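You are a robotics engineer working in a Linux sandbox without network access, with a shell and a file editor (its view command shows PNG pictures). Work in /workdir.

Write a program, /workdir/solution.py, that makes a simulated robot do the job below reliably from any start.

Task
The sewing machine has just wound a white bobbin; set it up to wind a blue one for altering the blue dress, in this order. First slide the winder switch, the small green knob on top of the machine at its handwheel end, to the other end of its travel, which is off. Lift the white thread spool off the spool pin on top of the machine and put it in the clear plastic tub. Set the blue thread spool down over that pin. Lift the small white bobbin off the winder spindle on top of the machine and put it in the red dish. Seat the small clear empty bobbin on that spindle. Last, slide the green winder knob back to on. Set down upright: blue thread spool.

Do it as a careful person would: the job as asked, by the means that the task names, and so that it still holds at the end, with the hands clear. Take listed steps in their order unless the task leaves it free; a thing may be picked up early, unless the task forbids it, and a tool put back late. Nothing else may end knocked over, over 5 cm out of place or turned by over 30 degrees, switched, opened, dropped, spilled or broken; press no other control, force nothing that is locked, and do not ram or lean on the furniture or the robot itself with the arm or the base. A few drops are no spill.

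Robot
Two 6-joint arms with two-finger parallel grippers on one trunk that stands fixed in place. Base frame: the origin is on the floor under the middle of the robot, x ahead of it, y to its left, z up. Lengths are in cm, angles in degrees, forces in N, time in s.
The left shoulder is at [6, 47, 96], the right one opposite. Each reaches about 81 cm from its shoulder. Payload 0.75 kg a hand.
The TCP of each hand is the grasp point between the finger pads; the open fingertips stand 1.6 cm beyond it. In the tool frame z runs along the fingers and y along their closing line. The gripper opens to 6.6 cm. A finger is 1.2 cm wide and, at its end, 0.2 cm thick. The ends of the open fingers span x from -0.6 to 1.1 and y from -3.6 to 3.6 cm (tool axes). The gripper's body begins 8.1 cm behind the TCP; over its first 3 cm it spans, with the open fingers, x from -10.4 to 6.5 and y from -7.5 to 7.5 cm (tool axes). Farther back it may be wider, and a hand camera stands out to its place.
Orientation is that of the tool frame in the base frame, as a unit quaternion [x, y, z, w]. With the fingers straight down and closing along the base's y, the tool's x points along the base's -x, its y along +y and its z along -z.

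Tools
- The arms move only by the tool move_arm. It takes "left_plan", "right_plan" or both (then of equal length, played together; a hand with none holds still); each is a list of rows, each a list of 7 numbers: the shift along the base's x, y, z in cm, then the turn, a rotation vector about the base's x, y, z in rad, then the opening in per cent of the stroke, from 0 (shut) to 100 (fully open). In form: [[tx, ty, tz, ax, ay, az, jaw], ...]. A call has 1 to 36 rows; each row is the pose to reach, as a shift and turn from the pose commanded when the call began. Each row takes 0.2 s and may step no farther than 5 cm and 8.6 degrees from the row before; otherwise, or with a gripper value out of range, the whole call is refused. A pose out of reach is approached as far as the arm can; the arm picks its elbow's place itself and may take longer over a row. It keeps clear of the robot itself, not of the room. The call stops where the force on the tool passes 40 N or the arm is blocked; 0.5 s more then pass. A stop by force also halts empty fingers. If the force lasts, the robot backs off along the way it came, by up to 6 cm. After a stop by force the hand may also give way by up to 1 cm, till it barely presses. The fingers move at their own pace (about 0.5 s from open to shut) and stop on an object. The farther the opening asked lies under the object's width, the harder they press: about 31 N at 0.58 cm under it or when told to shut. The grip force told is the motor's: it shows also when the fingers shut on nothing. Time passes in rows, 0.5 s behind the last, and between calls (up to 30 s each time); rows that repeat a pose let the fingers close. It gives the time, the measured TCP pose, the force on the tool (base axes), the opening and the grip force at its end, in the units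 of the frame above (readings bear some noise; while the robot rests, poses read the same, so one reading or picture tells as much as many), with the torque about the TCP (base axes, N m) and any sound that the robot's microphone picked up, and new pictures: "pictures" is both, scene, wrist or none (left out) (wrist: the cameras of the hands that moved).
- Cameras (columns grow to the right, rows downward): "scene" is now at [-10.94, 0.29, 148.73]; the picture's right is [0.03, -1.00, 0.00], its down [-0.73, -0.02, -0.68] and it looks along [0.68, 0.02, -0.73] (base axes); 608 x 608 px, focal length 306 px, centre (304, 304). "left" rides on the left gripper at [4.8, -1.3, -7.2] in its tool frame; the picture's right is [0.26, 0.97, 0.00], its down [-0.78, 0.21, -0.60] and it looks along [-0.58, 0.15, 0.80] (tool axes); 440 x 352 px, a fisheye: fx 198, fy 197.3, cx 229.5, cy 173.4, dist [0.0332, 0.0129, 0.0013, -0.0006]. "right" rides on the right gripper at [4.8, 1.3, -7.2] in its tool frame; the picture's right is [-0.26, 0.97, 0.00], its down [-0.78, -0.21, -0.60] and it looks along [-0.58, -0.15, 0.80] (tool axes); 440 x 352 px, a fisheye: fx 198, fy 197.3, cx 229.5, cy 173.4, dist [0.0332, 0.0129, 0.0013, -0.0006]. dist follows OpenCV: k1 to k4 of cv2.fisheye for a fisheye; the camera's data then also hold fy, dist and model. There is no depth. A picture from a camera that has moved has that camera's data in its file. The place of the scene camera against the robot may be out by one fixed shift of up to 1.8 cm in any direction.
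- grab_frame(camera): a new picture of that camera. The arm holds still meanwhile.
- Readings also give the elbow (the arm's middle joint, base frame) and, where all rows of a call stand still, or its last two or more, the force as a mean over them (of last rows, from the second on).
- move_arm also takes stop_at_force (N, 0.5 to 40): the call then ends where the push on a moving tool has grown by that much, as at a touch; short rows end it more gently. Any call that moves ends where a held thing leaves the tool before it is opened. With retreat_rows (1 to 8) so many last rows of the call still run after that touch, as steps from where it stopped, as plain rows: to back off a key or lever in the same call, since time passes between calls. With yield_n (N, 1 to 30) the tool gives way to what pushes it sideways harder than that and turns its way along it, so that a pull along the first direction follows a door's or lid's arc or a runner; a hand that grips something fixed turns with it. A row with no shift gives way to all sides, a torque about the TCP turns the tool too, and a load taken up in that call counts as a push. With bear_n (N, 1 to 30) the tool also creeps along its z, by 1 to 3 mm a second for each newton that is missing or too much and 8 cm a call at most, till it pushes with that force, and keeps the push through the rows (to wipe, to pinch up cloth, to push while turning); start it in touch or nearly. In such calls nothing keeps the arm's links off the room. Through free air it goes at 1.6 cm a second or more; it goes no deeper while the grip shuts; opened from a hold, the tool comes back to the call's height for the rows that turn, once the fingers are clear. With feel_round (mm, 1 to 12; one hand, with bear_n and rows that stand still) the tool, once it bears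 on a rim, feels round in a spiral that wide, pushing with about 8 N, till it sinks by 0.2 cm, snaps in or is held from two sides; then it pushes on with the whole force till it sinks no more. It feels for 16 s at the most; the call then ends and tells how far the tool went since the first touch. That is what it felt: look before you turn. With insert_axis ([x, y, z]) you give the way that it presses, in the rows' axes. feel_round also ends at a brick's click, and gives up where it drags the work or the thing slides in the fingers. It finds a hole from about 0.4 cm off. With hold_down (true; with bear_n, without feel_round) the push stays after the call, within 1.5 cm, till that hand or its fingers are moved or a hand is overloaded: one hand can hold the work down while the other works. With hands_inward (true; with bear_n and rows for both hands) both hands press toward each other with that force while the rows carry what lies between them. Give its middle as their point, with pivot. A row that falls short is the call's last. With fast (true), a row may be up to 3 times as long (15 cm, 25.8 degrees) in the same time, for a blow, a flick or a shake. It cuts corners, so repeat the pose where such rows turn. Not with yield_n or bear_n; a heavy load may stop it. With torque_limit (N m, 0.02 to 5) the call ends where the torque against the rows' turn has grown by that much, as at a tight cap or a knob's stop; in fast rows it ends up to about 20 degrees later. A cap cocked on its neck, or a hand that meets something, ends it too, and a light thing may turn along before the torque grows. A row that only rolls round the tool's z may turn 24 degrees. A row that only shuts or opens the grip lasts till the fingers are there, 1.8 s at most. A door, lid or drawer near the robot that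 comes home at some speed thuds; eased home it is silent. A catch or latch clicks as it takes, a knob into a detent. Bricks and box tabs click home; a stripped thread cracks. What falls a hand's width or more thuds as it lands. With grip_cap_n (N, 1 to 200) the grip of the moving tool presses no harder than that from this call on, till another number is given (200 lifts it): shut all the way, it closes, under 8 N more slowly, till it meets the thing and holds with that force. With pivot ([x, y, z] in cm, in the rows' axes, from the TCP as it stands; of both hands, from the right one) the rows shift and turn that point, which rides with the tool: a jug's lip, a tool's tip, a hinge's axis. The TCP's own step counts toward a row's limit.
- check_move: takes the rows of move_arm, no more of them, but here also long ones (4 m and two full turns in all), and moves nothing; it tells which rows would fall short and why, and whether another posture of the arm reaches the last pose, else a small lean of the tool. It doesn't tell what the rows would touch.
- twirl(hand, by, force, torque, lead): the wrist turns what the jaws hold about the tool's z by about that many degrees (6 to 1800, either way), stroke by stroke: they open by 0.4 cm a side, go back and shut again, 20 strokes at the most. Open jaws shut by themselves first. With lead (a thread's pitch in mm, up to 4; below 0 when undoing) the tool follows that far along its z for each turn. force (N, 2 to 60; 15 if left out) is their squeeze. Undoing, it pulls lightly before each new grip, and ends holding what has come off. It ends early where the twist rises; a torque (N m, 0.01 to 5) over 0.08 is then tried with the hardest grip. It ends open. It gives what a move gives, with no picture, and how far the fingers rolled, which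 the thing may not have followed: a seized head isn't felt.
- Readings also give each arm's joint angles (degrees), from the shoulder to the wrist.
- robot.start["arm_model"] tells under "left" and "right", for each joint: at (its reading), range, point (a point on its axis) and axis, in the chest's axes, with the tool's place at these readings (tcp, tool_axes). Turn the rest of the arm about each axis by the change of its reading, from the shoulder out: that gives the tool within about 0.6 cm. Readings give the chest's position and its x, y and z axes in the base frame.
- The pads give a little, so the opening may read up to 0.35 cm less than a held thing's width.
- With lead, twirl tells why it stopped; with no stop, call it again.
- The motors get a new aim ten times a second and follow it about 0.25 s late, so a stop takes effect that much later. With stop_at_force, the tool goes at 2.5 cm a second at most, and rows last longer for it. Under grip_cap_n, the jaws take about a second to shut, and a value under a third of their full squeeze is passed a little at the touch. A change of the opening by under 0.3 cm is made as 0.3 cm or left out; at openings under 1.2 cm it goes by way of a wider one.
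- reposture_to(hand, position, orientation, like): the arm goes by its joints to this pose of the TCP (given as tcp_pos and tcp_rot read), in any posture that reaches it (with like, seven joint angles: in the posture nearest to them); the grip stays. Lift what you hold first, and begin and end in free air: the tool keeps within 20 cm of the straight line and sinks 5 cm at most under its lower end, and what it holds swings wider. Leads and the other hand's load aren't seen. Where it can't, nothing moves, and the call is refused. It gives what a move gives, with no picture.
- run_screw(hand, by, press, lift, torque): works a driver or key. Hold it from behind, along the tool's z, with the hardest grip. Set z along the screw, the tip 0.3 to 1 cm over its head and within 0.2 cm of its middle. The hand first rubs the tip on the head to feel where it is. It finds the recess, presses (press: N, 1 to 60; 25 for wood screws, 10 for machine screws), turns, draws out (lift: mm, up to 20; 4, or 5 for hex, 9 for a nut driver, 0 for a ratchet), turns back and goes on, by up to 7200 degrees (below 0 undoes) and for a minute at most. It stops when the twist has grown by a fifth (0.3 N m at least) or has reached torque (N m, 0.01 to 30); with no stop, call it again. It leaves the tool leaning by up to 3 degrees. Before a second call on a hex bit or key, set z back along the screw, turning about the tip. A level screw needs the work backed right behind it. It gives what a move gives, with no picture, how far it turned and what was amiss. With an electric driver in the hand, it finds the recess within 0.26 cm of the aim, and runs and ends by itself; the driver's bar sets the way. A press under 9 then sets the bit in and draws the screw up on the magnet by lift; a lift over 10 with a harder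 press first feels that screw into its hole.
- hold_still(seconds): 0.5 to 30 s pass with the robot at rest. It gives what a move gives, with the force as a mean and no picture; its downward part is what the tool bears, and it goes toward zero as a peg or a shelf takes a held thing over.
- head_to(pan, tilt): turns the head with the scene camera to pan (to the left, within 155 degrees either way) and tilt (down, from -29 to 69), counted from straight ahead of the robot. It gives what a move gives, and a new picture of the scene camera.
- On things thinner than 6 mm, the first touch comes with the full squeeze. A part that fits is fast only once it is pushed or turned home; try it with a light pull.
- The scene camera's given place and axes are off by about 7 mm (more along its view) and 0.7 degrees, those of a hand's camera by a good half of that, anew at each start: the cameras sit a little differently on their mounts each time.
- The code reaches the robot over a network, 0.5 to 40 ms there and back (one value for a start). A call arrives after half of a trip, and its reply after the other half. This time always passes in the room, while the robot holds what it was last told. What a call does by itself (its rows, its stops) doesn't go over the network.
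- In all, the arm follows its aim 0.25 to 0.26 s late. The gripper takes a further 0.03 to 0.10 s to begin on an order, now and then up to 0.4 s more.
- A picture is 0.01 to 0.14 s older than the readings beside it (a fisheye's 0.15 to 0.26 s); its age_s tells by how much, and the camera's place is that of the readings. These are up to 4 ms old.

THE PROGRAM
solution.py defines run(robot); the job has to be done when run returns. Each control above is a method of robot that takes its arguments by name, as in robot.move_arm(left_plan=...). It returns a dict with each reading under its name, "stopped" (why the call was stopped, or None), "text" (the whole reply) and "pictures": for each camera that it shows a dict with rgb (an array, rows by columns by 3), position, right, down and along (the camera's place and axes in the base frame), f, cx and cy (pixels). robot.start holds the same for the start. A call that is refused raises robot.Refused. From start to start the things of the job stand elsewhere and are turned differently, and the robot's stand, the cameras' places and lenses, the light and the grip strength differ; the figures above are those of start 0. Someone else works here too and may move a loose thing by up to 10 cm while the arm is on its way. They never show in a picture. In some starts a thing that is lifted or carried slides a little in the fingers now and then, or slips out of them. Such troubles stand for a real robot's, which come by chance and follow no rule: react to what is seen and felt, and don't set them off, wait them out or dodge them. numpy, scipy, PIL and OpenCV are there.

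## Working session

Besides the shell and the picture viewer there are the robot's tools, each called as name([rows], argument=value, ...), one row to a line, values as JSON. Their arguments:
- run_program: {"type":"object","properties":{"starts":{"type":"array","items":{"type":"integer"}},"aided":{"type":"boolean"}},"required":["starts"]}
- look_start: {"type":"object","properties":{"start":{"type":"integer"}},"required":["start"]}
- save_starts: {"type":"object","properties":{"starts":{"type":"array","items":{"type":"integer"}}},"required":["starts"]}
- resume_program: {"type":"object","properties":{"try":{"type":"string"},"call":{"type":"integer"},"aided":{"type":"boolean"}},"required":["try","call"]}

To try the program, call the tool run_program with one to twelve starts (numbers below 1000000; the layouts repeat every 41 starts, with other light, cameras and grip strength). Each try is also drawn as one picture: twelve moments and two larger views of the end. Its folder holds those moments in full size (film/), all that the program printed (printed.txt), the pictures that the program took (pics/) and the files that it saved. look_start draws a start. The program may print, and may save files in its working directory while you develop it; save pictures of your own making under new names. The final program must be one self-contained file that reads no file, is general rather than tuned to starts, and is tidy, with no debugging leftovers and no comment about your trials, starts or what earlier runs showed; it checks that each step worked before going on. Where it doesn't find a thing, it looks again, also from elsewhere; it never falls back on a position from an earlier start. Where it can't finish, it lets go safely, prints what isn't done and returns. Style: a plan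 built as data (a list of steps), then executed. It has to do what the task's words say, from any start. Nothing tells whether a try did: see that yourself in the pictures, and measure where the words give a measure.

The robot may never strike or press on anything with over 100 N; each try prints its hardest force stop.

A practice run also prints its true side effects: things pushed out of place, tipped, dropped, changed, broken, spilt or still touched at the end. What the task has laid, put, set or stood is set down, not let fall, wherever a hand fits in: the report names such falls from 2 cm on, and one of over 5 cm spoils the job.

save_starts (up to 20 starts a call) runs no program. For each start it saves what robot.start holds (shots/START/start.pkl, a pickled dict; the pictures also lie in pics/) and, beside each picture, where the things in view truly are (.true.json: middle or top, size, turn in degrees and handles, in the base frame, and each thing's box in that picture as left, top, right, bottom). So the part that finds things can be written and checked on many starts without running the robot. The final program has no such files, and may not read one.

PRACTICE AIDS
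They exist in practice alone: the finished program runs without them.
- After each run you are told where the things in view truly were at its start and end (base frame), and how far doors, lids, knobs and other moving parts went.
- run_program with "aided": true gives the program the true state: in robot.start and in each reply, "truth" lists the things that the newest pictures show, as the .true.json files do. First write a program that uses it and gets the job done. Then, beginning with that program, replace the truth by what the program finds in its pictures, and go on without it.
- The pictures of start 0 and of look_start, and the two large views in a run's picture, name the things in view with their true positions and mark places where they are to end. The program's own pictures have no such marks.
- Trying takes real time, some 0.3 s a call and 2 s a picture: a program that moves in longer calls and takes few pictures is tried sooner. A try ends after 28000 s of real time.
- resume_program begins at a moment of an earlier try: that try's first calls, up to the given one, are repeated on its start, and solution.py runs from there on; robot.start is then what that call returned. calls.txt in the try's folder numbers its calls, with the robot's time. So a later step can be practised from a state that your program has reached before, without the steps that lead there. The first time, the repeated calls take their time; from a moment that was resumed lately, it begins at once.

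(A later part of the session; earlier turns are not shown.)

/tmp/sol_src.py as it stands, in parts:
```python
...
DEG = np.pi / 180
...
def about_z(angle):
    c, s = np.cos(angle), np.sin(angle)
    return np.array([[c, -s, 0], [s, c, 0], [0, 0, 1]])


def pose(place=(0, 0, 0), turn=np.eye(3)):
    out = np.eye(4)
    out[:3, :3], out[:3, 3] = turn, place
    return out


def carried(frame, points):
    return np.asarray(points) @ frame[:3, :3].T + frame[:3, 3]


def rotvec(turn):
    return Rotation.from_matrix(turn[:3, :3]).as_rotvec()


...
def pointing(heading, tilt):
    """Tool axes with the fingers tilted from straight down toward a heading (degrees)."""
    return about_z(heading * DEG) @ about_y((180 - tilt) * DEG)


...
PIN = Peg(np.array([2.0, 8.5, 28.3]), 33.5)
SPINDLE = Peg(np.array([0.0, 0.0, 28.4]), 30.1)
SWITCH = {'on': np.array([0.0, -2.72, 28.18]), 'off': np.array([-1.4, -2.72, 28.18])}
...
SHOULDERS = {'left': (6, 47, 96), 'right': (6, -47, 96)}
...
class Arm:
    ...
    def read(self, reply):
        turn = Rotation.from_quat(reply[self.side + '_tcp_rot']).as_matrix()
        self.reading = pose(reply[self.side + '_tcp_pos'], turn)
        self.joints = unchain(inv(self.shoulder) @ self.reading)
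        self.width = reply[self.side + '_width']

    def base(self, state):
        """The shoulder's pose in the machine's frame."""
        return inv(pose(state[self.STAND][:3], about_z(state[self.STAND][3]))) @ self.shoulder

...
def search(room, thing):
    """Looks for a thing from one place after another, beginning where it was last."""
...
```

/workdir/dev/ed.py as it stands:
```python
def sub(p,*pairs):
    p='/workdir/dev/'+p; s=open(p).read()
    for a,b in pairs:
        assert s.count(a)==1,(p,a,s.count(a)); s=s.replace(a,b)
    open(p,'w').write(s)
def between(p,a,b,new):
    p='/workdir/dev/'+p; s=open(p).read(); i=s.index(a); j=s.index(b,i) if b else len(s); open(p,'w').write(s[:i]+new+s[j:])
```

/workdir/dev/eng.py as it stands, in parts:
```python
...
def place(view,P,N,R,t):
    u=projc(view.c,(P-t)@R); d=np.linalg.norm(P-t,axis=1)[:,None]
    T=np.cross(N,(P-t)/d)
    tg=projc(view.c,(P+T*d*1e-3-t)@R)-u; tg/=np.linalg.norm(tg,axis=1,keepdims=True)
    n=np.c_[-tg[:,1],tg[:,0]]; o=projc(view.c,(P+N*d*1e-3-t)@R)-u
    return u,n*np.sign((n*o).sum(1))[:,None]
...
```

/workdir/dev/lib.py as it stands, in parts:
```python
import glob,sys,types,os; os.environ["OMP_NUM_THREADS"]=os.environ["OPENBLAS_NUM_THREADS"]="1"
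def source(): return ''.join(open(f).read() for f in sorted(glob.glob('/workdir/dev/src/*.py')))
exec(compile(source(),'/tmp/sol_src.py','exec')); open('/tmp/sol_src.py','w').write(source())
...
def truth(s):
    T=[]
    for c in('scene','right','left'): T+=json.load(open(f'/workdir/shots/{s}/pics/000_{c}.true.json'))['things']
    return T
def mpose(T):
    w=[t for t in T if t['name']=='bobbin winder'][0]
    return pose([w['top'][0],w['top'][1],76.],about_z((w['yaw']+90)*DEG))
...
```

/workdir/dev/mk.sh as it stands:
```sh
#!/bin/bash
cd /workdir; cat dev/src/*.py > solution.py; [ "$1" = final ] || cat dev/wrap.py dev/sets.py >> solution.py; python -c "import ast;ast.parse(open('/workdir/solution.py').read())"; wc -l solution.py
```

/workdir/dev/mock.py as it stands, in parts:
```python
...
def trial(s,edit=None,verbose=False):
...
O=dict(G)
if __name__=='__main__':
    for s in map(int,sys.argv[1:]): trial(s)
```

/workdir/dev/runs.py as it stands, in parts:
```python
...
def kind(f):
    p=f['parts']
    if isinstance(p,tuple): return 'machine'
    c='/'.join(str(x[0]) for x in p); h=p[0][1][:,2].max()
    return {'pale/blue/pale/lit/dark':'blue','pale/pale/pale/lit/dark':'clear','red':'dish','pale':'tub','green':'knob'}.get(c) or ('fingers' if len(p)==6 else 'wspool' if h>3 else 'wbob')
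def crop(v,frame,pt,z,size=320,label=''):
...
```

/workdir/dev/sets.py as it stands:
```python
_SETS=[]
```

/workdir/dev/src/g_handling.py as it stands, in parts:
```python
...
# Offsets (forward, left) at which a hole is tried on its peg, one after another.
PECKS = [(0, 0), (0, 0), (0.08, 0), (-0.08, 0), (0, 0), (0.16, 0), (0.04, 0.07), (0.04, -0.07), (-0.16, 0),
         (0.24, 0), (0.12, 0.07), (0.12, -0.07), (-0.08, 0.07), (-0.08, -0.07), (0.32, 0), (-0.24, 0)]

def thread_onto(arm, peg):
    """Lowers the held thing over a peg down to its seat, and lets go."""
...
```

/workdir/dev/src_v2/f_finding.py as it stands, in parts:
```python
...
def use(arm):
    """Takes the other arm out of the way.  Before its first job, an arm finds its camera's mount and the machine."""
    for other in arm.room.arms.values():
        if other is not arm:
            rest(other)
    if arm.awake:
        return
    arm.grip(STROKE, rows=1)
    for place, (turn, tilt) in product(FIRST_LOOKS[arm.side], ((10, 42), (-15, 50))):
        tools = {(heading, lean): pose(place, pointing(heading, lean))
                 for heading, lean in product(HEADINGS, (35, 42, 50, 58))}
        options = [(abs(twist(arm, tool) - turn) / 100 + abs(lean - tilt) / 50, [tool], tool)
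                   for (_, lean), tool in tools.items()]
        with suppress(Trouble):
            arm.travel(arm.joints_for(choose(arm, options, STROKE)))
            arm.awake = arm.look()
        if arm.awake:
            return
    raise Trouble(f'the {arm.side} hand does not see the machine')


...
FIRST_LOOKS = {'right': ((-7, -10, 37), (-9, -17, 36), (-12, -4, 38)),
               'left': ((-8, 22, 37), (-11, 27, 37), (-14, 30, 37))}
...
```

```bash
cd /workdir; sed -n '/== take call170/,/== let_go call243/p' runs/021_start160/log.txt | grep -v 'machine share' | sed 's/ off \[.*load/ load/; s/dq \[[^]]*\]//; s/pale\/pale\/pale\/lit\/dark//' | cut -c1-200 | head -130
```

```text
== take call170 ['left', 'clear bobbin', '', '']
  l call171 t426 n10 at [-1.35 17.36 35.58] err [0.03 0.03 0.01]  w 3.56 F [-1.9, -0.1, -5.6]
  look True tool [-1.34 17.36 35.62] off [-0.04 -0.16  0.09  0.12 -0.29  0.7 ] left [ 0.02 -0.03 -0.05] [-0.02  0.04  0.  ] 
    fit#166 call172  share 0.95 n 41 moved [-0.13  0.01  0.  ] [-0. -0.  0.]
  sight clear bobbin True [-0.9  16.03 28.1 ]
  l call173 t429 n5 at [-1.12 16.59 32.37] err [ 0.   -0.04  0.09]  w 3.56 F [5.4, -2.5, 5.7]
  look True tool [-1.11 16.6  32.43] off [-0.04 -0.15  0.08  0.12 -0.28  0.7 ] left [0.03 0.06 0.02] [-0.03  0.05 -0.05] 
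    fit#168 call174  share 0.83 n 53 moved [-0.02 -0.01  0.  ] [-0. -0.  0.]
  sight clear bobbin True [-0.92 16.04 28.11]
  l call175 t432 n4 at [-0.94 16.08 30.06] err [ 0.   -0.01 -0.02]  w 3.56 F [2.2, 0.1, -0.3]
  look True tool [-0.93 16.06 30.03] off [-0.04 -0.14  0.08  0.12 -0.28  0.7 ] left [-0.02  0.01 -0.04] [-0.05  0.04 -0.01] 
    fit#170 call176  share 0.71 n 65 moved [-0.04  0.01 -0.  ] [ 0. -0. -0.]
  sight clear bobbin True [-0.92 16.08 28.1 ]
  grip call177 2.55 -> 2.56 0.1
  grip call178 0 -> 1.85 33.4
  l call179 t437 n4 at [-1.01 16.11 31.65] err [-0.07  0.05  0.11]  w 1.85 F [-2.3, -1.4, 0.1]
    fit#171 call180  share 0.77 n 109 moved [0.15 0.   0.02] [ 0.13 -3.99 -0.  ]
  look True tool [-1.   16.12 31.68] load clear bobbin grip [0.43 0.   1.52] tilt 16.1 foot [-0.95 15.97 29.76] axis [-1.53  3.94]
== thread_onto call180 ['left', '']
  way (array([ 0. ,  0. , 28.4]), -90, 0)
  route 3
  l call181 t445 n25 at [-0.11 -0.   33.48] err [-0.12 -0.01 -0.05]  w 1.85 F [11.4, -6.1, 8.7]
    fit#173 call182  share 0.97 n 108 moved [ 0.14  0.03 -0.09] [ 0.34 -1.87  0.  ]
  look True tool [-0.18 -0.03 33.47] load clear bobbin grip [0.34 0.03 1.64] tilt 14.3 foot [-0.16 -0.18 31.46] axis [-0.31  2.13]
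  l call183 t447 n2 at [ 0.07  0.18 32.76] err [0.08 0.1  0.04]  w 1.85 F [2.1, -1.8, 1.1]
  l call184 t449 n2 at [ 0.04  0.08 32.69] err [ 0.05  0.   -0.03]  w 1.85 F [-1.5, 1.8, -3.0]
  l call185 t450 n2 at [ 0.03  0.07 32.72] err [ 0.05 -0.01 -0.  ]  w 1.85 F [14.0, -7.5, 9.3]
    fit#175 call186  share 0.99 n 108 moved [ 0.05  0.01 -0.07] [ 0.09 -0.33  0.  ]
  look True tool [ 0.06  0.07 32.76] load clear bobbin grip [0.31 0.04 1.71] tilt 13.9 foot [ 0.08 -0.06 30.68] axis [-0.05  0.34]
  l call187 t453 n2 at [ 0.03  0.08 32.6 ] err [ 0.05 -0.04  0.07]  w 1.85 F [11.9, -6.2, 7.0]
  l call188 t455 n2 at [-0.01  0.07 32.59] err [ 0.01 -0.04  0.06]  w 1.85 F [6.9, -3.8, 3.9]
    fit#177 call189  share 0.94 n 108 moved [ 0.01  0.01 -0.  ] [ 0.19 -0.2  -0.  ]
  look True tool [-0.04  0.07 32.57] load clear bobbin grip [0.3  0.04 1.72] tilt 13.8 foot [-0.   -0.05 30.48] axis [-0.41  0.3 ]
  l call190 t458 n6 C at [-0.11  0.07 32.11] err [-0.1  -0.05  0.71]  w 1.85 F [-4.2, 1.5, -1.2]
    fit#179 call191  share 0.92 n 104 moved [-0.07 -0.    0.13] [ 0.42 -0.84 -0.  ]
  look True tool [-0.11  0.08 32.12] load clear bobbin grip [0.34 0.04 1.57] tilt 12.9 foot [-0.08 -0.01 30.16] axis [-0.63  1.98]
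  l call192 t460 n2 at [-0.11  0.02 32.41] err [ 0.   -0.06 -0.05]  w 1.85 F [-6.4, 2.4, -6.8]
    fit#181 call193  share 0.88 n 104 moved [-0.02  0.01  0.02] [ 0.37  0.08 -0.  ]
  look True tool [-0.13  0.02 32.39] load clear bobbin grip [0.35 0.04 1.55] tilt 13.1 foot [-0.1  -0.04 30.45] axis [-0.82  1.73]
  l call194 t462 n2 at [-0.06 -0.07 32.72] err [-0.06 -0.07  0.08]  w 1.85 F [13.0, -6.3, 9.7]
  l call195 t464 n2 at [-0.   -0.03 32.64] err [-0.01 -0.03 -0.  ]  w 1.85 F [4.8, -2.6, 2.7]
    fit#183 call196  share 0.87 n 105 moved [-0.01  0.    0.01] [ 0.25 -0.07 -0.  ]
  look True tool [ 0.   -0.02 32.64] load clear bobbin grip [0.36 0.04 1.53] tilt 13.0 foot [ 0.   -0.02 30.72] axis [-0.23  0.1 ]
  l call197 t466 n2 at [ 0.01  0.01 32.36] err [ 0.    0.02 -0.02]  w 1.85 F [-8.3, 3.3, -7.2]
    fit#185 call198  share 0.92 n 109 moved [-0.01 -0.    0.02] [ 0.09 -0.17 -0.  ]
  look True tool [ 0.01  0.   32.35] load clear bobbin grip [0.37 0.04 1.5 ] tilt 12.9 foot [-0.01  0.03 30.45] axis [-0.01  0.05]
  l call199 t469 n5 C at [-0.01 -0.05 32.02] err [-0.02 -0.03  0.82]  w 1.85 F [13.8, -7.5, 13.7]
    fit#187 call200  share 0.93 n 109 moved [-0.    0.    0.01] [ 0.05 -0.09 -0.  ]
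  look True tool [-0.02 -0.05 32.05] load clear bobbin grip [0.37 0.04 1.5 ] tilt 12.8 foot [-0.02 -0.07 30.16] axis [-0.44  1.51]
  l call201 t472 n2 at [ 0.   -0.17 32.22] err [ 0.02 -0.12 -0.17]  w 1.85 F [10.6, -4.4, 6.8]
    fit#189 call202  share 0.85 n 109 moved [-0.01 -0.    0.02] [-0.01 -0.12 -0.  ]
  look True tool [-0.   -0.17 32.2 ] load clear bobbin grip [0.37 0.03 1.48] tilt 12.7 foot [-0.01 -0.18 30.32] axis [-0.32  1.54]
  l call203 t474 n2 at [-0.03 -0.03 32.62] err [-0.05  0.09  0.05]  w 1.85 F [-4.9, 2.1, -3.7]
  l call204 t476 n2 at [ 0.02 -0.12 32.65] err [0.   0.01 0.08]  w 1.85 F [-9.7, 4.0, -7.9]
    fit#191 call205  share 0.87 n 109 moved [ 0.01  0.   -0.03] [ 0.04  0.3  -0.  ]
  look True tool [-0.   -0.11 32.67] load clear bobbin grip [0.37 0.04 1.51] tilt 13.0 foot [-0.01 -0.08 30.76] axis [-0.14 -0.17]
  l call206 t478 n2 at [ 0.01 -0.17 32.29] err [-0.01 -0.07 -0.06]  w 1.85 F [1.7, -0.6, -1.7]
  l call207 t480 n2 at [ 0.   -0.04 32.31] err [-0.02  0.06 -0.05]  w 1.85 F [-5.6, 2.0, -5.3]
  l call208 t481 n2 at [ 0.09 -0.19 32.43] err [ 0.07 -0.09  0.08]  w 1.85 F [3.3, -1.6, -0.2]
  l call209 t483 n2 at [-0.01 -0.05 32.4 ] err [-0.03  0.05  0.04]  w 1.85 F [0.7, -1.4, -0.8]
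  l call210 t484 n2 at [-0.01 -0.1  32.48] err [-0.03  0.01  0.12]  w 1.85 F [-3.8, 2.4, -4.0]
    fit#193 call211  share 0.88 n 109 moved [ 0.  0. -0.] [ 0.06 -0.07 -0.  ]
  look True tool [ 0.01 -0.1  32.49] load clear bobbin grip [0.36 0.04 1.51] tilt 12.9 foot [-0.   -0.08 30.59] axis [0.08 0.14]
  l call212 t488 n6 C at [-0.   -0.11 31.98] err [-0.02 -0.01  0.78]  w 1.85 F [12.0, -6.0, 9.6]
    fit#195 call213  share 0.91 n 109 moved [-0.   -0.    0.01] [ 0.01 -0.03 -0.  ]
  look True tool [ 0.02 -0.11 32.  ] load clear bobbin grip [0.37 0.04 1.5 ] tilt 12.9 foot [ 0.02 -0.13 30.1 ] axis [-0.31  1.53]
  l call214 t490 n2 at [ 0.02 -0.17 32.2 ] err [ 0.   -0.06 -0.2 ]  w 1.85 F [17.3, -8.2, 9.3]
    fit#197 call215  share 0.85 n 109 moved [-0.01 -0.    0.02] [ 0.   -0.14 -0.  ]
  look True tool [-0.   -0.17 32.17] load clear bobbin grip [0.37 0.04 1.48] tilt 12.7 foot [-0.02 -0.17 30.3 ] axis [-0.21  1.49]
  l call216 t492 n2 at [ 0.    0.14 33.08] err [-0.02  0.1   0.51]  w 1.85 F [9.6, -5.0, 7.9]
  l call217 t494 n2 at [ 0.01 -0.02 32.17] err [-0.01 -0.05 -0.41]  w 1.85 F [-0.4, 0.1, -3.0]
  l call218 t496 n2 at [ 0.02  0.08 32.45] err [-0.    0.04 -0.13]  w 1.83 F [-0.9, 2.0, -3.1]
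    fit#199 call219  share 0.92 n 105 moved [-0.01  0.    0.01] [ 0.06 -0.04 -0.  ]
  look True tool [ 0.01  0.12 32.44] load clear bobbin grip [0.38 0.04 1.47] tilt 12.7 foot [-0.01  0.17 30.58] axis [-0.01 -0.1 ]
  l call220 t498 n2 at [ 0.05 -0.06 32.3 ] err [ 0.03 -0.09 -0.01]  w 1.83 F [15.7, -8.1, 9.4]
  l call221 t499 n2 at [ 0.01  0.08 32.28] err [-0.01  0.05 -0.03]  w 1.83 F [1.9, -0.6, -1.2]
    fit#201 call222  share 0.89 n 103 moved [-0.02 -0.01  0.05] [ 0.04 -0.45 -0.  ]
  look True tool [-0.    0.06 32.29] load clear bobbin grip [0.39 0.03 1.41] tilt 12.3 foot [-0.03  0.14 30.48] axis [0.07 0.32]
  l call223 t502 n2 at [ 0.07 -0.04 32.21] err [ 0.04 -0.03 -0.05]  w 1.83 F [16.5, -8.0, 9.5]
  l call224 t503 n2 at [ 0.07  0.   32.23] err [ 0.04  0.01 -0.03]  w 1.83 F [2.9, -1.3, 0.4]
  l call225 t506 n5 C at [-0.   -0.11 31.96] err [-0.03 -0.1   0.85]  w 1.83 F [-5.4, 2.7, -4.8]
    fit#203 call226  share 0.90 n 103 moved [ 0. -0. -0.] [-0.03  0.03 -0.  ]
  look True tool [-0.   -0.12 31.96] load clear bobbin grip [0.39 0.03 1.41] tilt 12.3 foot [-0.02 -0.08 30.15] axis [-0.29  1.52]
  l call227 t508 n2 at [-0.04 -0.04 32.36] err [-0.04  0.09  0.05]  w 1.83 F [-11.0, 5.8, -9.2]
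    fit#205 call228  share 0.86 n 105 moved [ 0.02  0.   -0.04] [-0.08  0.33 -0.  ]
  look True tool [-0.05 -0.04 32.32] load clear bobbin grip [0.38 0.03 1.46] tilt 12.6 foot [-0.07 -0.02 30.47] axis [-0.22  1.19]
  l call229 t510 n2 at [ 0.    0.07 32.63] err [-0.02  0.13  0.08]  w 1.83 F [2.8, -2.0, 2.1]
  l call230 t512 n2 at [-0.04 -0.11 32.72] err [-0.06 -0.05  0.17]  w 1.83 F [-11.7, 5.0, -10.4]
  l call231 t514 n2 at [ 0.03 -0.13 32.58] err [-0.   -0.08  0.03]  w 1.83 F [-1.3, -0.3, -1.3]
  l call232 t515 n2 at [ 0.06 -0.1  32.59] err [ 0.03 -0.04  0.04]  w 1.83 F [5.6, -2.3, 1.8]
  l call233 t517 n2 at [ 0.05 -0.1  32.58] err [ 0.02 -0.04  0.03]  w 1.83 F [11.2, -5.9, 6.7]
    fit#207 call234  share 0.84 n 102 moved [ 0.01  0.01 -0.04] [ 0.09  0.51 -0.  ]
  look True tool [ 0.06 -0.1  32.62] load clear bobbin grip [0.37 0.04 1.5 ] tilt 13.1 foot [ 0.04 -0.07 30.73] axis [-0.19 -0.3 ]
  l call235 t519 n2 at [ 0.01 -0.01 32.45] err [-0.02  0.02  0.11]  w 1.83 F [-2.7, 1.3, -2.2]
    fit#209 call236  share 0.86 n 104 moved [0. 0. 0.] [ 0.05 -0.13 -0.  ]
  look True tool [ 0.01 -0.01 32.43] load clear bobbin grip [0.37 0.04 1.5 ] tilt 13.0 foot [ 0.    0.01 30.53] axis [-0.29  0.17]
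  l call237 t522 n6 C at [ 0.02 -0.05 32.04] err [-0.01 -0.02  0.85]  w 1.83 F [12.7, -6.9, 12.8]
    fit#211 call238  share 0.93 n 104 moved [-0.   -0.    0.01] [ 0.02 -0.14 -0.  ]
  look True tool [ 0.02 -0.05 32.07] load clear bobbin grip [0.37 0.04 1.49] tilt 12.8 foot [ 0.   -0.06 30.18] axis [-0.3   1.45]
  l call239 t524 n2 at [ 0.04 -0.16 32.2 ] err [ 0.02 -0.11 -0.19]  w 1.83 F [-3.8, 0.8, -3.8]
    fit#213 call240  share 0.85 n 104 moved [-0. -0. -0.] [ 0.    0.03 -0.  ]
  look True tool [ 0.02 -0.16 32.17] load clear bobbin grip [0.37 0.04 1.49] tilt 12.9 foot [-0.   -0.16 30.28] axis [-0.1   1.24]
  l call241 t527 n5 C at [-0.02 -0.16 31.44] err [-0.05  0.04  0.25]  w 1.83 F [-13.6, 5.9, -12.1]
    fit#215 call242  share 0.84 n 104 moved [ 0.01  0.   -0.01] [-0.02 -0.01 -0.  ]
  look True tool [-0.01 -0.17 31.45] load clear bobbin grip [0.36 0.04 1.5 ] tilt 12.9 foot [-0.03 -0.16 29.56] axis [-0.14  0.65]
  l call243 t531 n7 C at [-0.04 -0.15 30.33] err [-0.06  0.04  0.45]  w 1.82 F [-14.5, 6.2, -10.5]
== let_go call243 ['left']
```

```bash
cd /workdir; cat > dev/pecks.py <<'E'
import re,glob,sys,collections
C=collections.defaultdict(list)
for p in sorted(glob.glob(f'/workdir/runs/{sys.argv[1]}*/log.txt')):
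    t=open(p).read()
    for m in re.finditer(r'== thread_onto(.*?)(== let_go|  xx|== stand_in)',t,re.S):
        b=m.group(1); name=re.search(r'load (\w+ \w+)',b)
        if not name: continue
        L=b.split('\n'); n=sum(1 for i,l in enumerate(L[:-1]) if ' C at' in l and 'fit#' in L[i+1])
        tl=re.findall(r'tilt ([\d.]+)',b); g=re.findall(r'best_grasp \w+ .*\(-?\d+, (\d+)\)',t[:m.start()])[-1]
        C[name.group(1)].append(f"{n}" if n<3 else f"[{p.split('/')[-2]} {b.split(chr(39))[1][0]} n{n} g{g} t{tl[0]}>{tl[-1]}]")
for k,v in C.items(): print(k,len(v),' '.join(v))
E
python dev/pecks.py '0[12][145679]'
```

```text
blue spool 54 1 1 1 1 1 1 1 1 1 1 1 1 1 1 1 1 1 1 1 1 1 1 1 1 1 1 1 1 1 1 1 1 1 2 1 1 1 1 1 1 1 1 1 1 1 1 2 1 1 [019_start37 l n15 g30 t28.4>28.5] 1 1 1 1
clear bobbin 52 1 1 1 1 2 1 1 1 1 1 2 1 2 1 1 1 1 1 1 1 1 1 1 1 1 1 2 1 1 [015_start5130 r n3 g25 t23.4>21.5] 1 1 1 1 1 1 1 1 1 1 1 1 1 [016_start16793 r n6 g25 t24.3>22.7] 1 1 1 1 1 [021_start160 l n6 g20 t14.3>12.9] [021_start37 l n3 g20 t20.6>16.6] 1
```

```bash
cd /workdir; python dev/rv.py 021_start160 170 171 173 177 z=5 c=4; cp /tmp/m.png /tmp/m1.png; python dev/rv.py 021_start160 170 171 173 177 z=5 c=4 raw=1; python -c "
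import cv2,numpy as np
cv2.imwrite('/tmp/m.png',np.vstack([cv2.imread('/tmp/m1.png'),cv2.imread('/tmp/m.png')]))"
```

```text
(no output)
```

View /tmp/m.png

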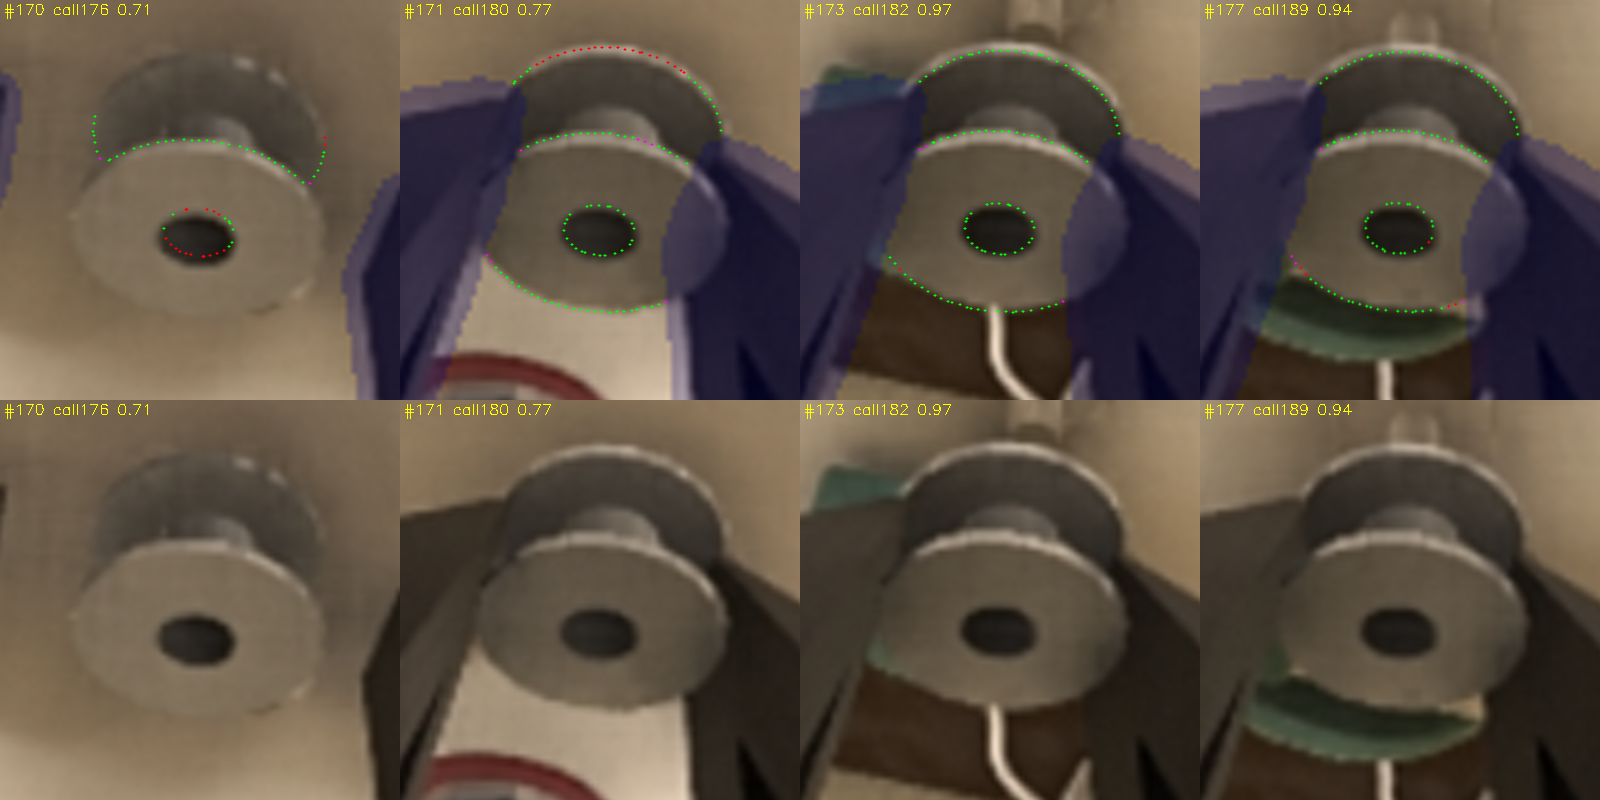

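```bash
cd /workdir; python - <<'E'
import sys; sys.path.insert(0,'/workdir/dev')
from ed import *
sub('src/f_finding.py',
("""    for place, (turn, tilt) in product(FIRST_LOOKS[arm.side], ((10, 42), (-15, 50))):
        tools = {(heading, lean): pose(place, pointing(heading, lean))
""","""    for nearer, place, (turn, tilt) in product((0, 10, 20), FIRST_LOOKS[arm.side], ((10, 42), (-15, 50))):
        back = (arm.base(arm.state)[:3, 3] - place) * (1, 1, 0)
        tools = {(heading, lean): pose(place + nearer * back / norm(back), pointing(heading, lean))
"""))
sub('src/g_handling.py',
("""PECKS = [(0, 0), (0, 0), (0.08, 0), (-0.08, 0), (0, 0), (0.16, 0), (0.04, 0.07), (0.04, -0.07), (-0.16, 0),
         (0.24, 0), (0.12, 0.07), (0.12, -0.07), (-0.08, 0.07), (-0.08, -0.07), (0.32, 0), (-0.24, 0)]""",
"""PECKS = [(0, 0), (0, 0), (0.08, 0), (0.16, 0), (-0.08, 0), (0, 0), (0.04, 0.07), (0.04, -0.07), (0.24, 0),
         (-0.16, 0), (0.12, 0.07), (0.12, -0.07), (0.32, 0), (-0.08, 0.07), (-0.08, -0.07), (-0.24, 0)]"""))
from lib import *
for s in range(41):
    T=truth(s); M=mpose(T); Mi=inv(M); P={}
    for t in T:
        if 'centre' in t and t['centre'][2]<82: P[t['name']]=carried(Mi,t['centre'])[:2]
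    if abs(M[0,3]-51)>.2 or abs(M[1,3]+14.5)>.2 or s<3:
        print(s,'M',M[:2,3],'yaw %.0f'%(rotvec(M)[2]/DEG),'robot in M',Mi[:2,3],'L',carried(Mi,SHOULDERS['left'])[:2],'R',carried(Mi,SHOULDERS['right'])[:2],{k[:6]:v.round(0).tolist() for k,v in P.items()})
E
```

```text
0 M [ 51.  -14.5] yaw 0 robot in M [-51.   14.5] L [-45.   61.5] R [-45.  -32.5] {'notion': [-10.0, 57.0], 'thread': [2.0, -22.0], 'pin di': [-12.0, -24.0]}
1 M [ 51.  -14.5] yaw 0 robot in M [-51.   14.5] L [-45.   61.5] R [-45.  -32.5] {'notion': [-10.0, 69.0], 'thread': [-3.0, -16.0], 'pin di': [-14.0, -18.0], 'empty ': [-1.0, -24.0]}
2 M [ 46.  -19.5] yaw 0 robot in M [-46.   19.5] L [-40.   66.5] R [-40.  -27.5] {'notion': [-1.0, 73.0], 'thread': [-9.0, -13.0], 'pin di': [-6.0, -26.0], 'empty ': [-4.0, -16.0]}
12 M [ 41.  -14.5] yaw 0 robot in M [-41.   14.5] L [-35.   61.5] R [-35.  -32.5] {'notion': [-0.0, 74.0], 'thread': [-3.0, -13.0], 'pin di': [-11.0, -25.0], 'empty ': [-1.0, -27.0]}
15 M [ 40.  -67.5] yaw -45 robot in M [-76.01  19.45] L [-105.01   56.92] R [-38.54  -9.55] {'notion': [-9.0, 56.0], 'thread': [3.0, -11.0], 'pin di': [-6.0, -20.0], 'empty ': [1.0, -25.0]}
16 M [ 41.  -14.5] yaw 0 robot in M [-41.   14.5] L [-35.   61.5] R [-35.  -32.5] {'notion': [-1.0, 69.0], 'thread': [2.0, -11.0], 'pin di': [-8.0, -26.0], 'empty ': [-4.0, -10.0]}
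17 M [ 41.  -14.5] yaw 0 robot in M [-41.   14.5] L [-35.   61.5] R [-35.  -32.5] {'notion': [-7.0, 54.0], 'thread': [-2.0, -26.0], 'pin di': [-12.0, -19.0], 'empty ': [-1.0, -19.0]}
19 M [ 46.  -14.5] yaw 0 robot in M [-46.   14.5] L [-40.   61.5] R [-40.  -32.5] {'notion': [-11.0, 65.0], 'thread': [-2.0, -29.0], 'pin di': [-7.0, -18.0], 'empty ': [0.0, -11.0]}
22 M [ 46.  -19.5] yaw 0 robot in M [-46.   19.5] L [-40.   66.5] R [-40.  -27.5] {'notion': [-8.0, 56.0], 'thread': [-2.0, -27.0], 'pin di': [-14.0, -29.0], 'empty ': [-1.0, -20.0]}
25 M [ 32.9 -81.7] yaw -45 robot in M [-81.03  34.51] L [-110.03   71.98] R [-43.56   5.52] {'notion': [-1.0, 60.0], 'thread': [7.0, -13.0], 'pin di': [-10.0, -16.0], 'empty ': [1.0, -11.0]}
26 M [ 51.  -19.5] yaw 0 robot in M [-51.   19.5] L [-45.   66.5] R [-45.  -27.5] {'notion': [-9.0, 67.0], 'thread': [-10.0, -23.0], 'pin di': [-11.0, -13.0], 'empty ': [2.0, -13.0]}
28 M [ 56.  -19.5] yaw 0 robot in M [-56.   19.5] L [-50.   66.5] R [-50.  -27.5] {'notion': [-3.0, 65.0], 'thread': [4.0, -22.0], 'pin di': [-11.0, -25.0], 'empty ': [4.0, -28.0]}
37 M [49.9 22.3] yaw 45 robot in M [-51.05  19.52] L [-13.58  48.51] R [-80.04 -17.96] {'notion': [-4.0, 69.0], 'thread': [-12.0, -8.0], 'pin di': [-12.0, -28.0], 'empty ': [-6.0, -13.0]}
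39 M [ 41.  -14.5] yaw 0 robot in M [-41.   14.5] L [-35.   61.5] R [-35.  -32.5] {'notion': [-2.0, 72.0], 'thread': [-3.0, -13.0], 'pin di': [-6.0, -22.0], 'empty ': [3.0, -25.0]}
```

```bash
cd /workdir; cat > dev/stands.py <<'E'
import sys; sys.path.insert(0,'/workdir/dev')
from mock import *
def one(seed):
    dice=np.random.default_rng(seed); s=int(dice.integers(41))
    def edit(M,place):
        pts=[p[:3,3]+(0,0,2) for p in place.values()]; top=[PIN.seat,SPINDLE.seat,SWITCH['on']]
        yaw=dice.choice([0,45,-45],p=[.2,.4,.4])
        for k in range(2000):
            if k==1000: yaw=0
            R=pose((-41-5*dice.integers(10),14.5+5*dice.integers(-4,7),-76),about_z(-yaw*DEG))
            sh=[carried(R,p) for p in SHOULDERS.values()]
            if max(p[0] for p in sh)>-13: continue
            if all(min(norm(p-q) for q in sh)<75 for p in pts) and all(any(36<norm(p-q)<60 for q in sh) for p in top) and all(min(norm((p-q)[:2]) for q in sh)>20 for p in pts): break
        print(f'seed {seed} yaw {yaw} R {R[:2,3]} L {sh[0][:2]} R {sh[1][:2]}',{k[:4]:v[:2,3].round(0).tolist() for k,v in place.items()},end=' ')
        return inv(R)@pose((*dice.normal(size=2)*.7,0),about_z(dice.normal()*.5*DEG))
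    trial(s,edit)
if __name__=='__main__':
    for seed in map(int,sys.argv[1:]): one(seed)
E
dev/mk.sh; (nohup python dev/stands.py $(seq 0 2 39) > /tmp/st_a.txt 2>&1 &) ; (nohup python dev/stands.py $(seq 1 2 39) > /tmp/st_b.txt 2>&1 &)
```

```text
1655 solution.py
```

run_program(starts=[119,201])

```text
start 119: the program ran to its end; ended at 500 s after 202 calls; force stops 0; side effects: none; picture: runs/022_start119/film.png
truly, at the start (base frame, cm): winder switch middle [51.8, 20.4, 104.9], slid to 1.4 (shut 0.0, open 1.4); thread spool middle [45.3, 29.7, 106.4], turned -45.0 degrees; notions tub middle [-1.8, 68.4, 78.5], turned 63.0 degrees; thread spool middle [47.0, 8.1, 78.1], turned -162.0 degrees; spool pin top [45.3, 29.7, 104.3], turned -45.0 degrees; wound bobbin middle [49.9, 22.3, 105.0], turned -45.0 degrees; pin dish middle [61.2, -5.7, 77.5], turned 170.0 degrees; empty bobbin middle [55.0, 8.5, 76.6], turned 82.0 degrees; bobbin winder top [49.9, 22.3, 104.4], turned -45.0 degrees; start button middle [29.4, 36.2, 93.1], slid to -0.0 (shut 0.0, open 0.2); presser foot lever middle [35.7, 32.6, 93.8], turned to 19.9 degrees (shut 0.0, open 20.0); needle middle [34.0, 37.8, 90.5], slid to 0.09 (shut 0.0, open 2.9); presser foot middle [34.9, 39.1, 88.0], slid to 0.89 (shut 0.0, open 1.0); reverse lever middle [39.6, 23.9, 96.9], slid to -0.0 (shut 0.0, open 1.2); sewing machine middle [39.4, 33.1, 92.7], turned -45.0 degrees; bobbin cover middle [29.5, 33.8, 83.3], slid to 0.0 (shut 0.0, open 3.8)
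truly, at the end (base frame, cm): winder switch middle [51.8, 20.4, 104.9], slid to 1.4 (shut 0.0, open 1.4); thread spool middle [45.3, 29.8, 106.4], turned 150.0 degrees; spool pin top [45.3, 29.7, 104.3], turned -45.0 degrees; wound bobbin middle [61.2, -5.3, 79.0], turned 37.0 degrees; pin dish middle [61.2, -5.7, 77.5], turned 170.0 degrees; empty bobbin middle [49.9, 22.3, 105.0], turned 29.0 degrees; bobbin winder top [49.9, 22.3, 104.4], turned -45.0 degrees; start button middle [29.4, 36.2, 93.1], slid to -0.0 (shut 0.0, open 0.2); presser foot lever middle [35.7, 32.6, 93.8], turned to 19.5 degrees (shut 0.0, open 20.0); presser foot middle [34.9, 39.1, 87.9], slid to 0.88 (shut 0.0, open 1.0); reverse lever middle [39.6, 23.9, 96.9], slid to -0.0 (shut 0.0, open 1.2); sewing machine middle [39.4, 33.1, 92.7], turned -45.0 degrees; winder spindle middle [49.9, 22.3, 104.8], turned to 11.1 degrees (shut 0.0, open 360.0); bobbin cover middle [29.5, 33.8, 83.3], slid to 0.0 (shut 0.0, open 3.8); wound bobbin middle [30.5, 34.8, 82.4], turned -45.0 degrees; stitch pattern dial middle [44.6, 17.4, 98.1], turned to 0.0 degrees (shut 0.0, open 90.0)
truly, parts that move: winder switch slides from 0 (shut) to 14 (open) mm: 14 at the start, -0 to 14 on the way, 14 at the end; start button slides from 0 (shut) to 2 (open) mm: -0 at the start, -0 to -0 on the way, -0 at the end; presser foot lever turns from 0 (shut) to 20 (open) degrees: 19.9 at the start, 19.5 to 19.9 on the way, 19.5 at the end; needle slides from 0 (shut) to 29 (open) mm: 0.9 at the start, 0.9 to 1.4 on the way, 1.4 at the end; presser foot slides from 0 (shut) to 10 (open) mm: 8.9 at the start, 8.8 to 8.9 on the way, 8.8 at the end; reverse lever slides from 0 (shut) to 12 (open) mm: -0 at the start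, -0 to -0 on the way, -0 at the end; bobbin cover slides from 0 (shut) to 38 (open) mm: 0 at the start, 0 to 0 on the way, 0 at the end; stitch pattern dial turns from 0 (shut) to 90 (open) degrees: 0 at the start, 0 to 0 on the way, 0 at the end
done: the machine is set up to wind the blue bobbin
calls 202 cpu 146 troubles []

start 201: the program ran to its end; ended at 529 s after 217 calls; force stops 0; side effects: none; picture: runs/022_start201/film.png
truly, at the start (base frame, cm): winder switch middle [51.8, 20.4, 104.9], slid to 1.4 (shut 0.0, open 1.4); thread spool middle [45.3, 29.7, 106.4], turned -45.0 degrees; notions tub middle [-1.8, 68.4, 78.5], turned 63.0 degrees; thread spool middle [47.0, 8.1, 78.1], turned -162.0 degrees; spool pin top [45.3, 29.7, 104.3], turned -45.0 degrees; wound bobbin middle [49.9, 22.3, 105.0], turned -45.0 degrees; pin dish middle [61.2, -5.7, 77.5], turned 170.0 degrees; empty bobbin middle [55.0, 8.5, 76.6], turned 82.0 degrees; bobbin winder top [49.9, 22.3, 104.4], turned -45.0 degrees; start button middle [29.4, 36.2, 93.1], slid to -0.0 (shut 0.0, open 0.2); presser foot lever middle [35.7, 32.6, 93.8], turned to 19.9 degrees (shut 0.0, open 20.0); needle middle [34.0, 37.8, 90.5], slid to 0.09 (shut 0.0, open 2.9); presser foot middle [34.9, 39.1, 88.0], slid to 0.89 (shut 0.0, open 1.0); reverse lever middle [39.6, 23.9, 96.9], slid to -0.0 (shut 0.0, open 1.2); sewing machine middle [39.4, 33.1, 92.7], turned -45.0 degrees; bobbin cover middle [29.5, 33.8, 83.3], slid to 0.0 (shut 0.0, open 3.8)
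truly, at the end (base frame, cm): winder switch middle [51.8, 20.4, 104.9], slid to 1.4 (shut 0.0, open 1.4); thread spool middle [45.2, 29.6, 106.4], turned 149.0 degrees; spool pin top [45.3, 29.7, 104.3], turned -45.0 degrees; wound bobbin middle [61.3, -5.5, 79.0], turned 16.0 degrees; pin dish middle [61.2, -5.7, 77.5], turned 170.0 degrees; empty bobbin middle [49.8, 22.3, 105.0], turned 29.0 degrees; bobbin winder top [49.9, 22.3, 104.4], turned -45.0 degrees; start button middle [29.4, 36.2, 93.1], slid to -0.0 (shut 0.0, open 0.2); presser foot lever middle [35.7, 32.6, 93.8], turned to 19.5 degrees (shut 0.0, open 20.0); presser foot middle [34.9, 39.1, 87.9], slid to 0.88 (shut 0.0, open 1.0); reverse lever middle [39.6, 23.9, 96.9], slid to -0.0 (shut 0.0, open 1.2); sewing machine middle [39.4, 33.1, 92.7], turned -45.0 degrees; winder spindle middle [49.9, 22.3, 104.8], turned to 2.5 degrees (shut 0.0, open 360.0); bobbin cover middle [29.5, 33.8, 83.3], slid to 0.0 (shut 0.0, open 3.8); wound bobbin middle [30.5, 34.8, 82.4], turned -45.0 degrees; stitch pattern dial middle [44.6, 17.4, 98.1], turned to 0.0 degrees (shut 0.0, open 90.0)
truly, parts that move: winder switch slides from 0 (shut) to 14 (open) mm: 14 at the start, 0.6 to 14 on the way, 14 at the end; start button slides from 0 (shut) to 2 (open) mm: -0 at the start, -0 to -0 on the way, -0 at the end; presser foot lever turns from 0 (shut) to 20 (open) degrees: 19.9 at the start, 19.5 to 19.9 on the way, 19.5 at the end; needle slides from 0 (shut) to 29 (open) mm: 0.9 at the start, 0.9 to 1.4 on the way, 1.4 at the end; presser foot slides from 0 (shut) to 10 (open) mm: 8.9 at the start, 8.8 to 8.9 on the way, 8.8 at the end; reverse lever slides from 0 (shut) to 12 (open) mm: -0 at the start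, -0 to -0 on the way, -0 at the end; bobbin cover slides from 0 (shut) to 38 (open) mm: 0 at the start, 0 to 0 on the way, 0 at the end; stitch pattern dial turns from 0 (shut) to 90 (open) degrees: 0 at the start, 0 to 0 on the way, 0 at the end
done: the machine is set up to wind the blue bobbin
calls 217 cpu 149 troubles []
```

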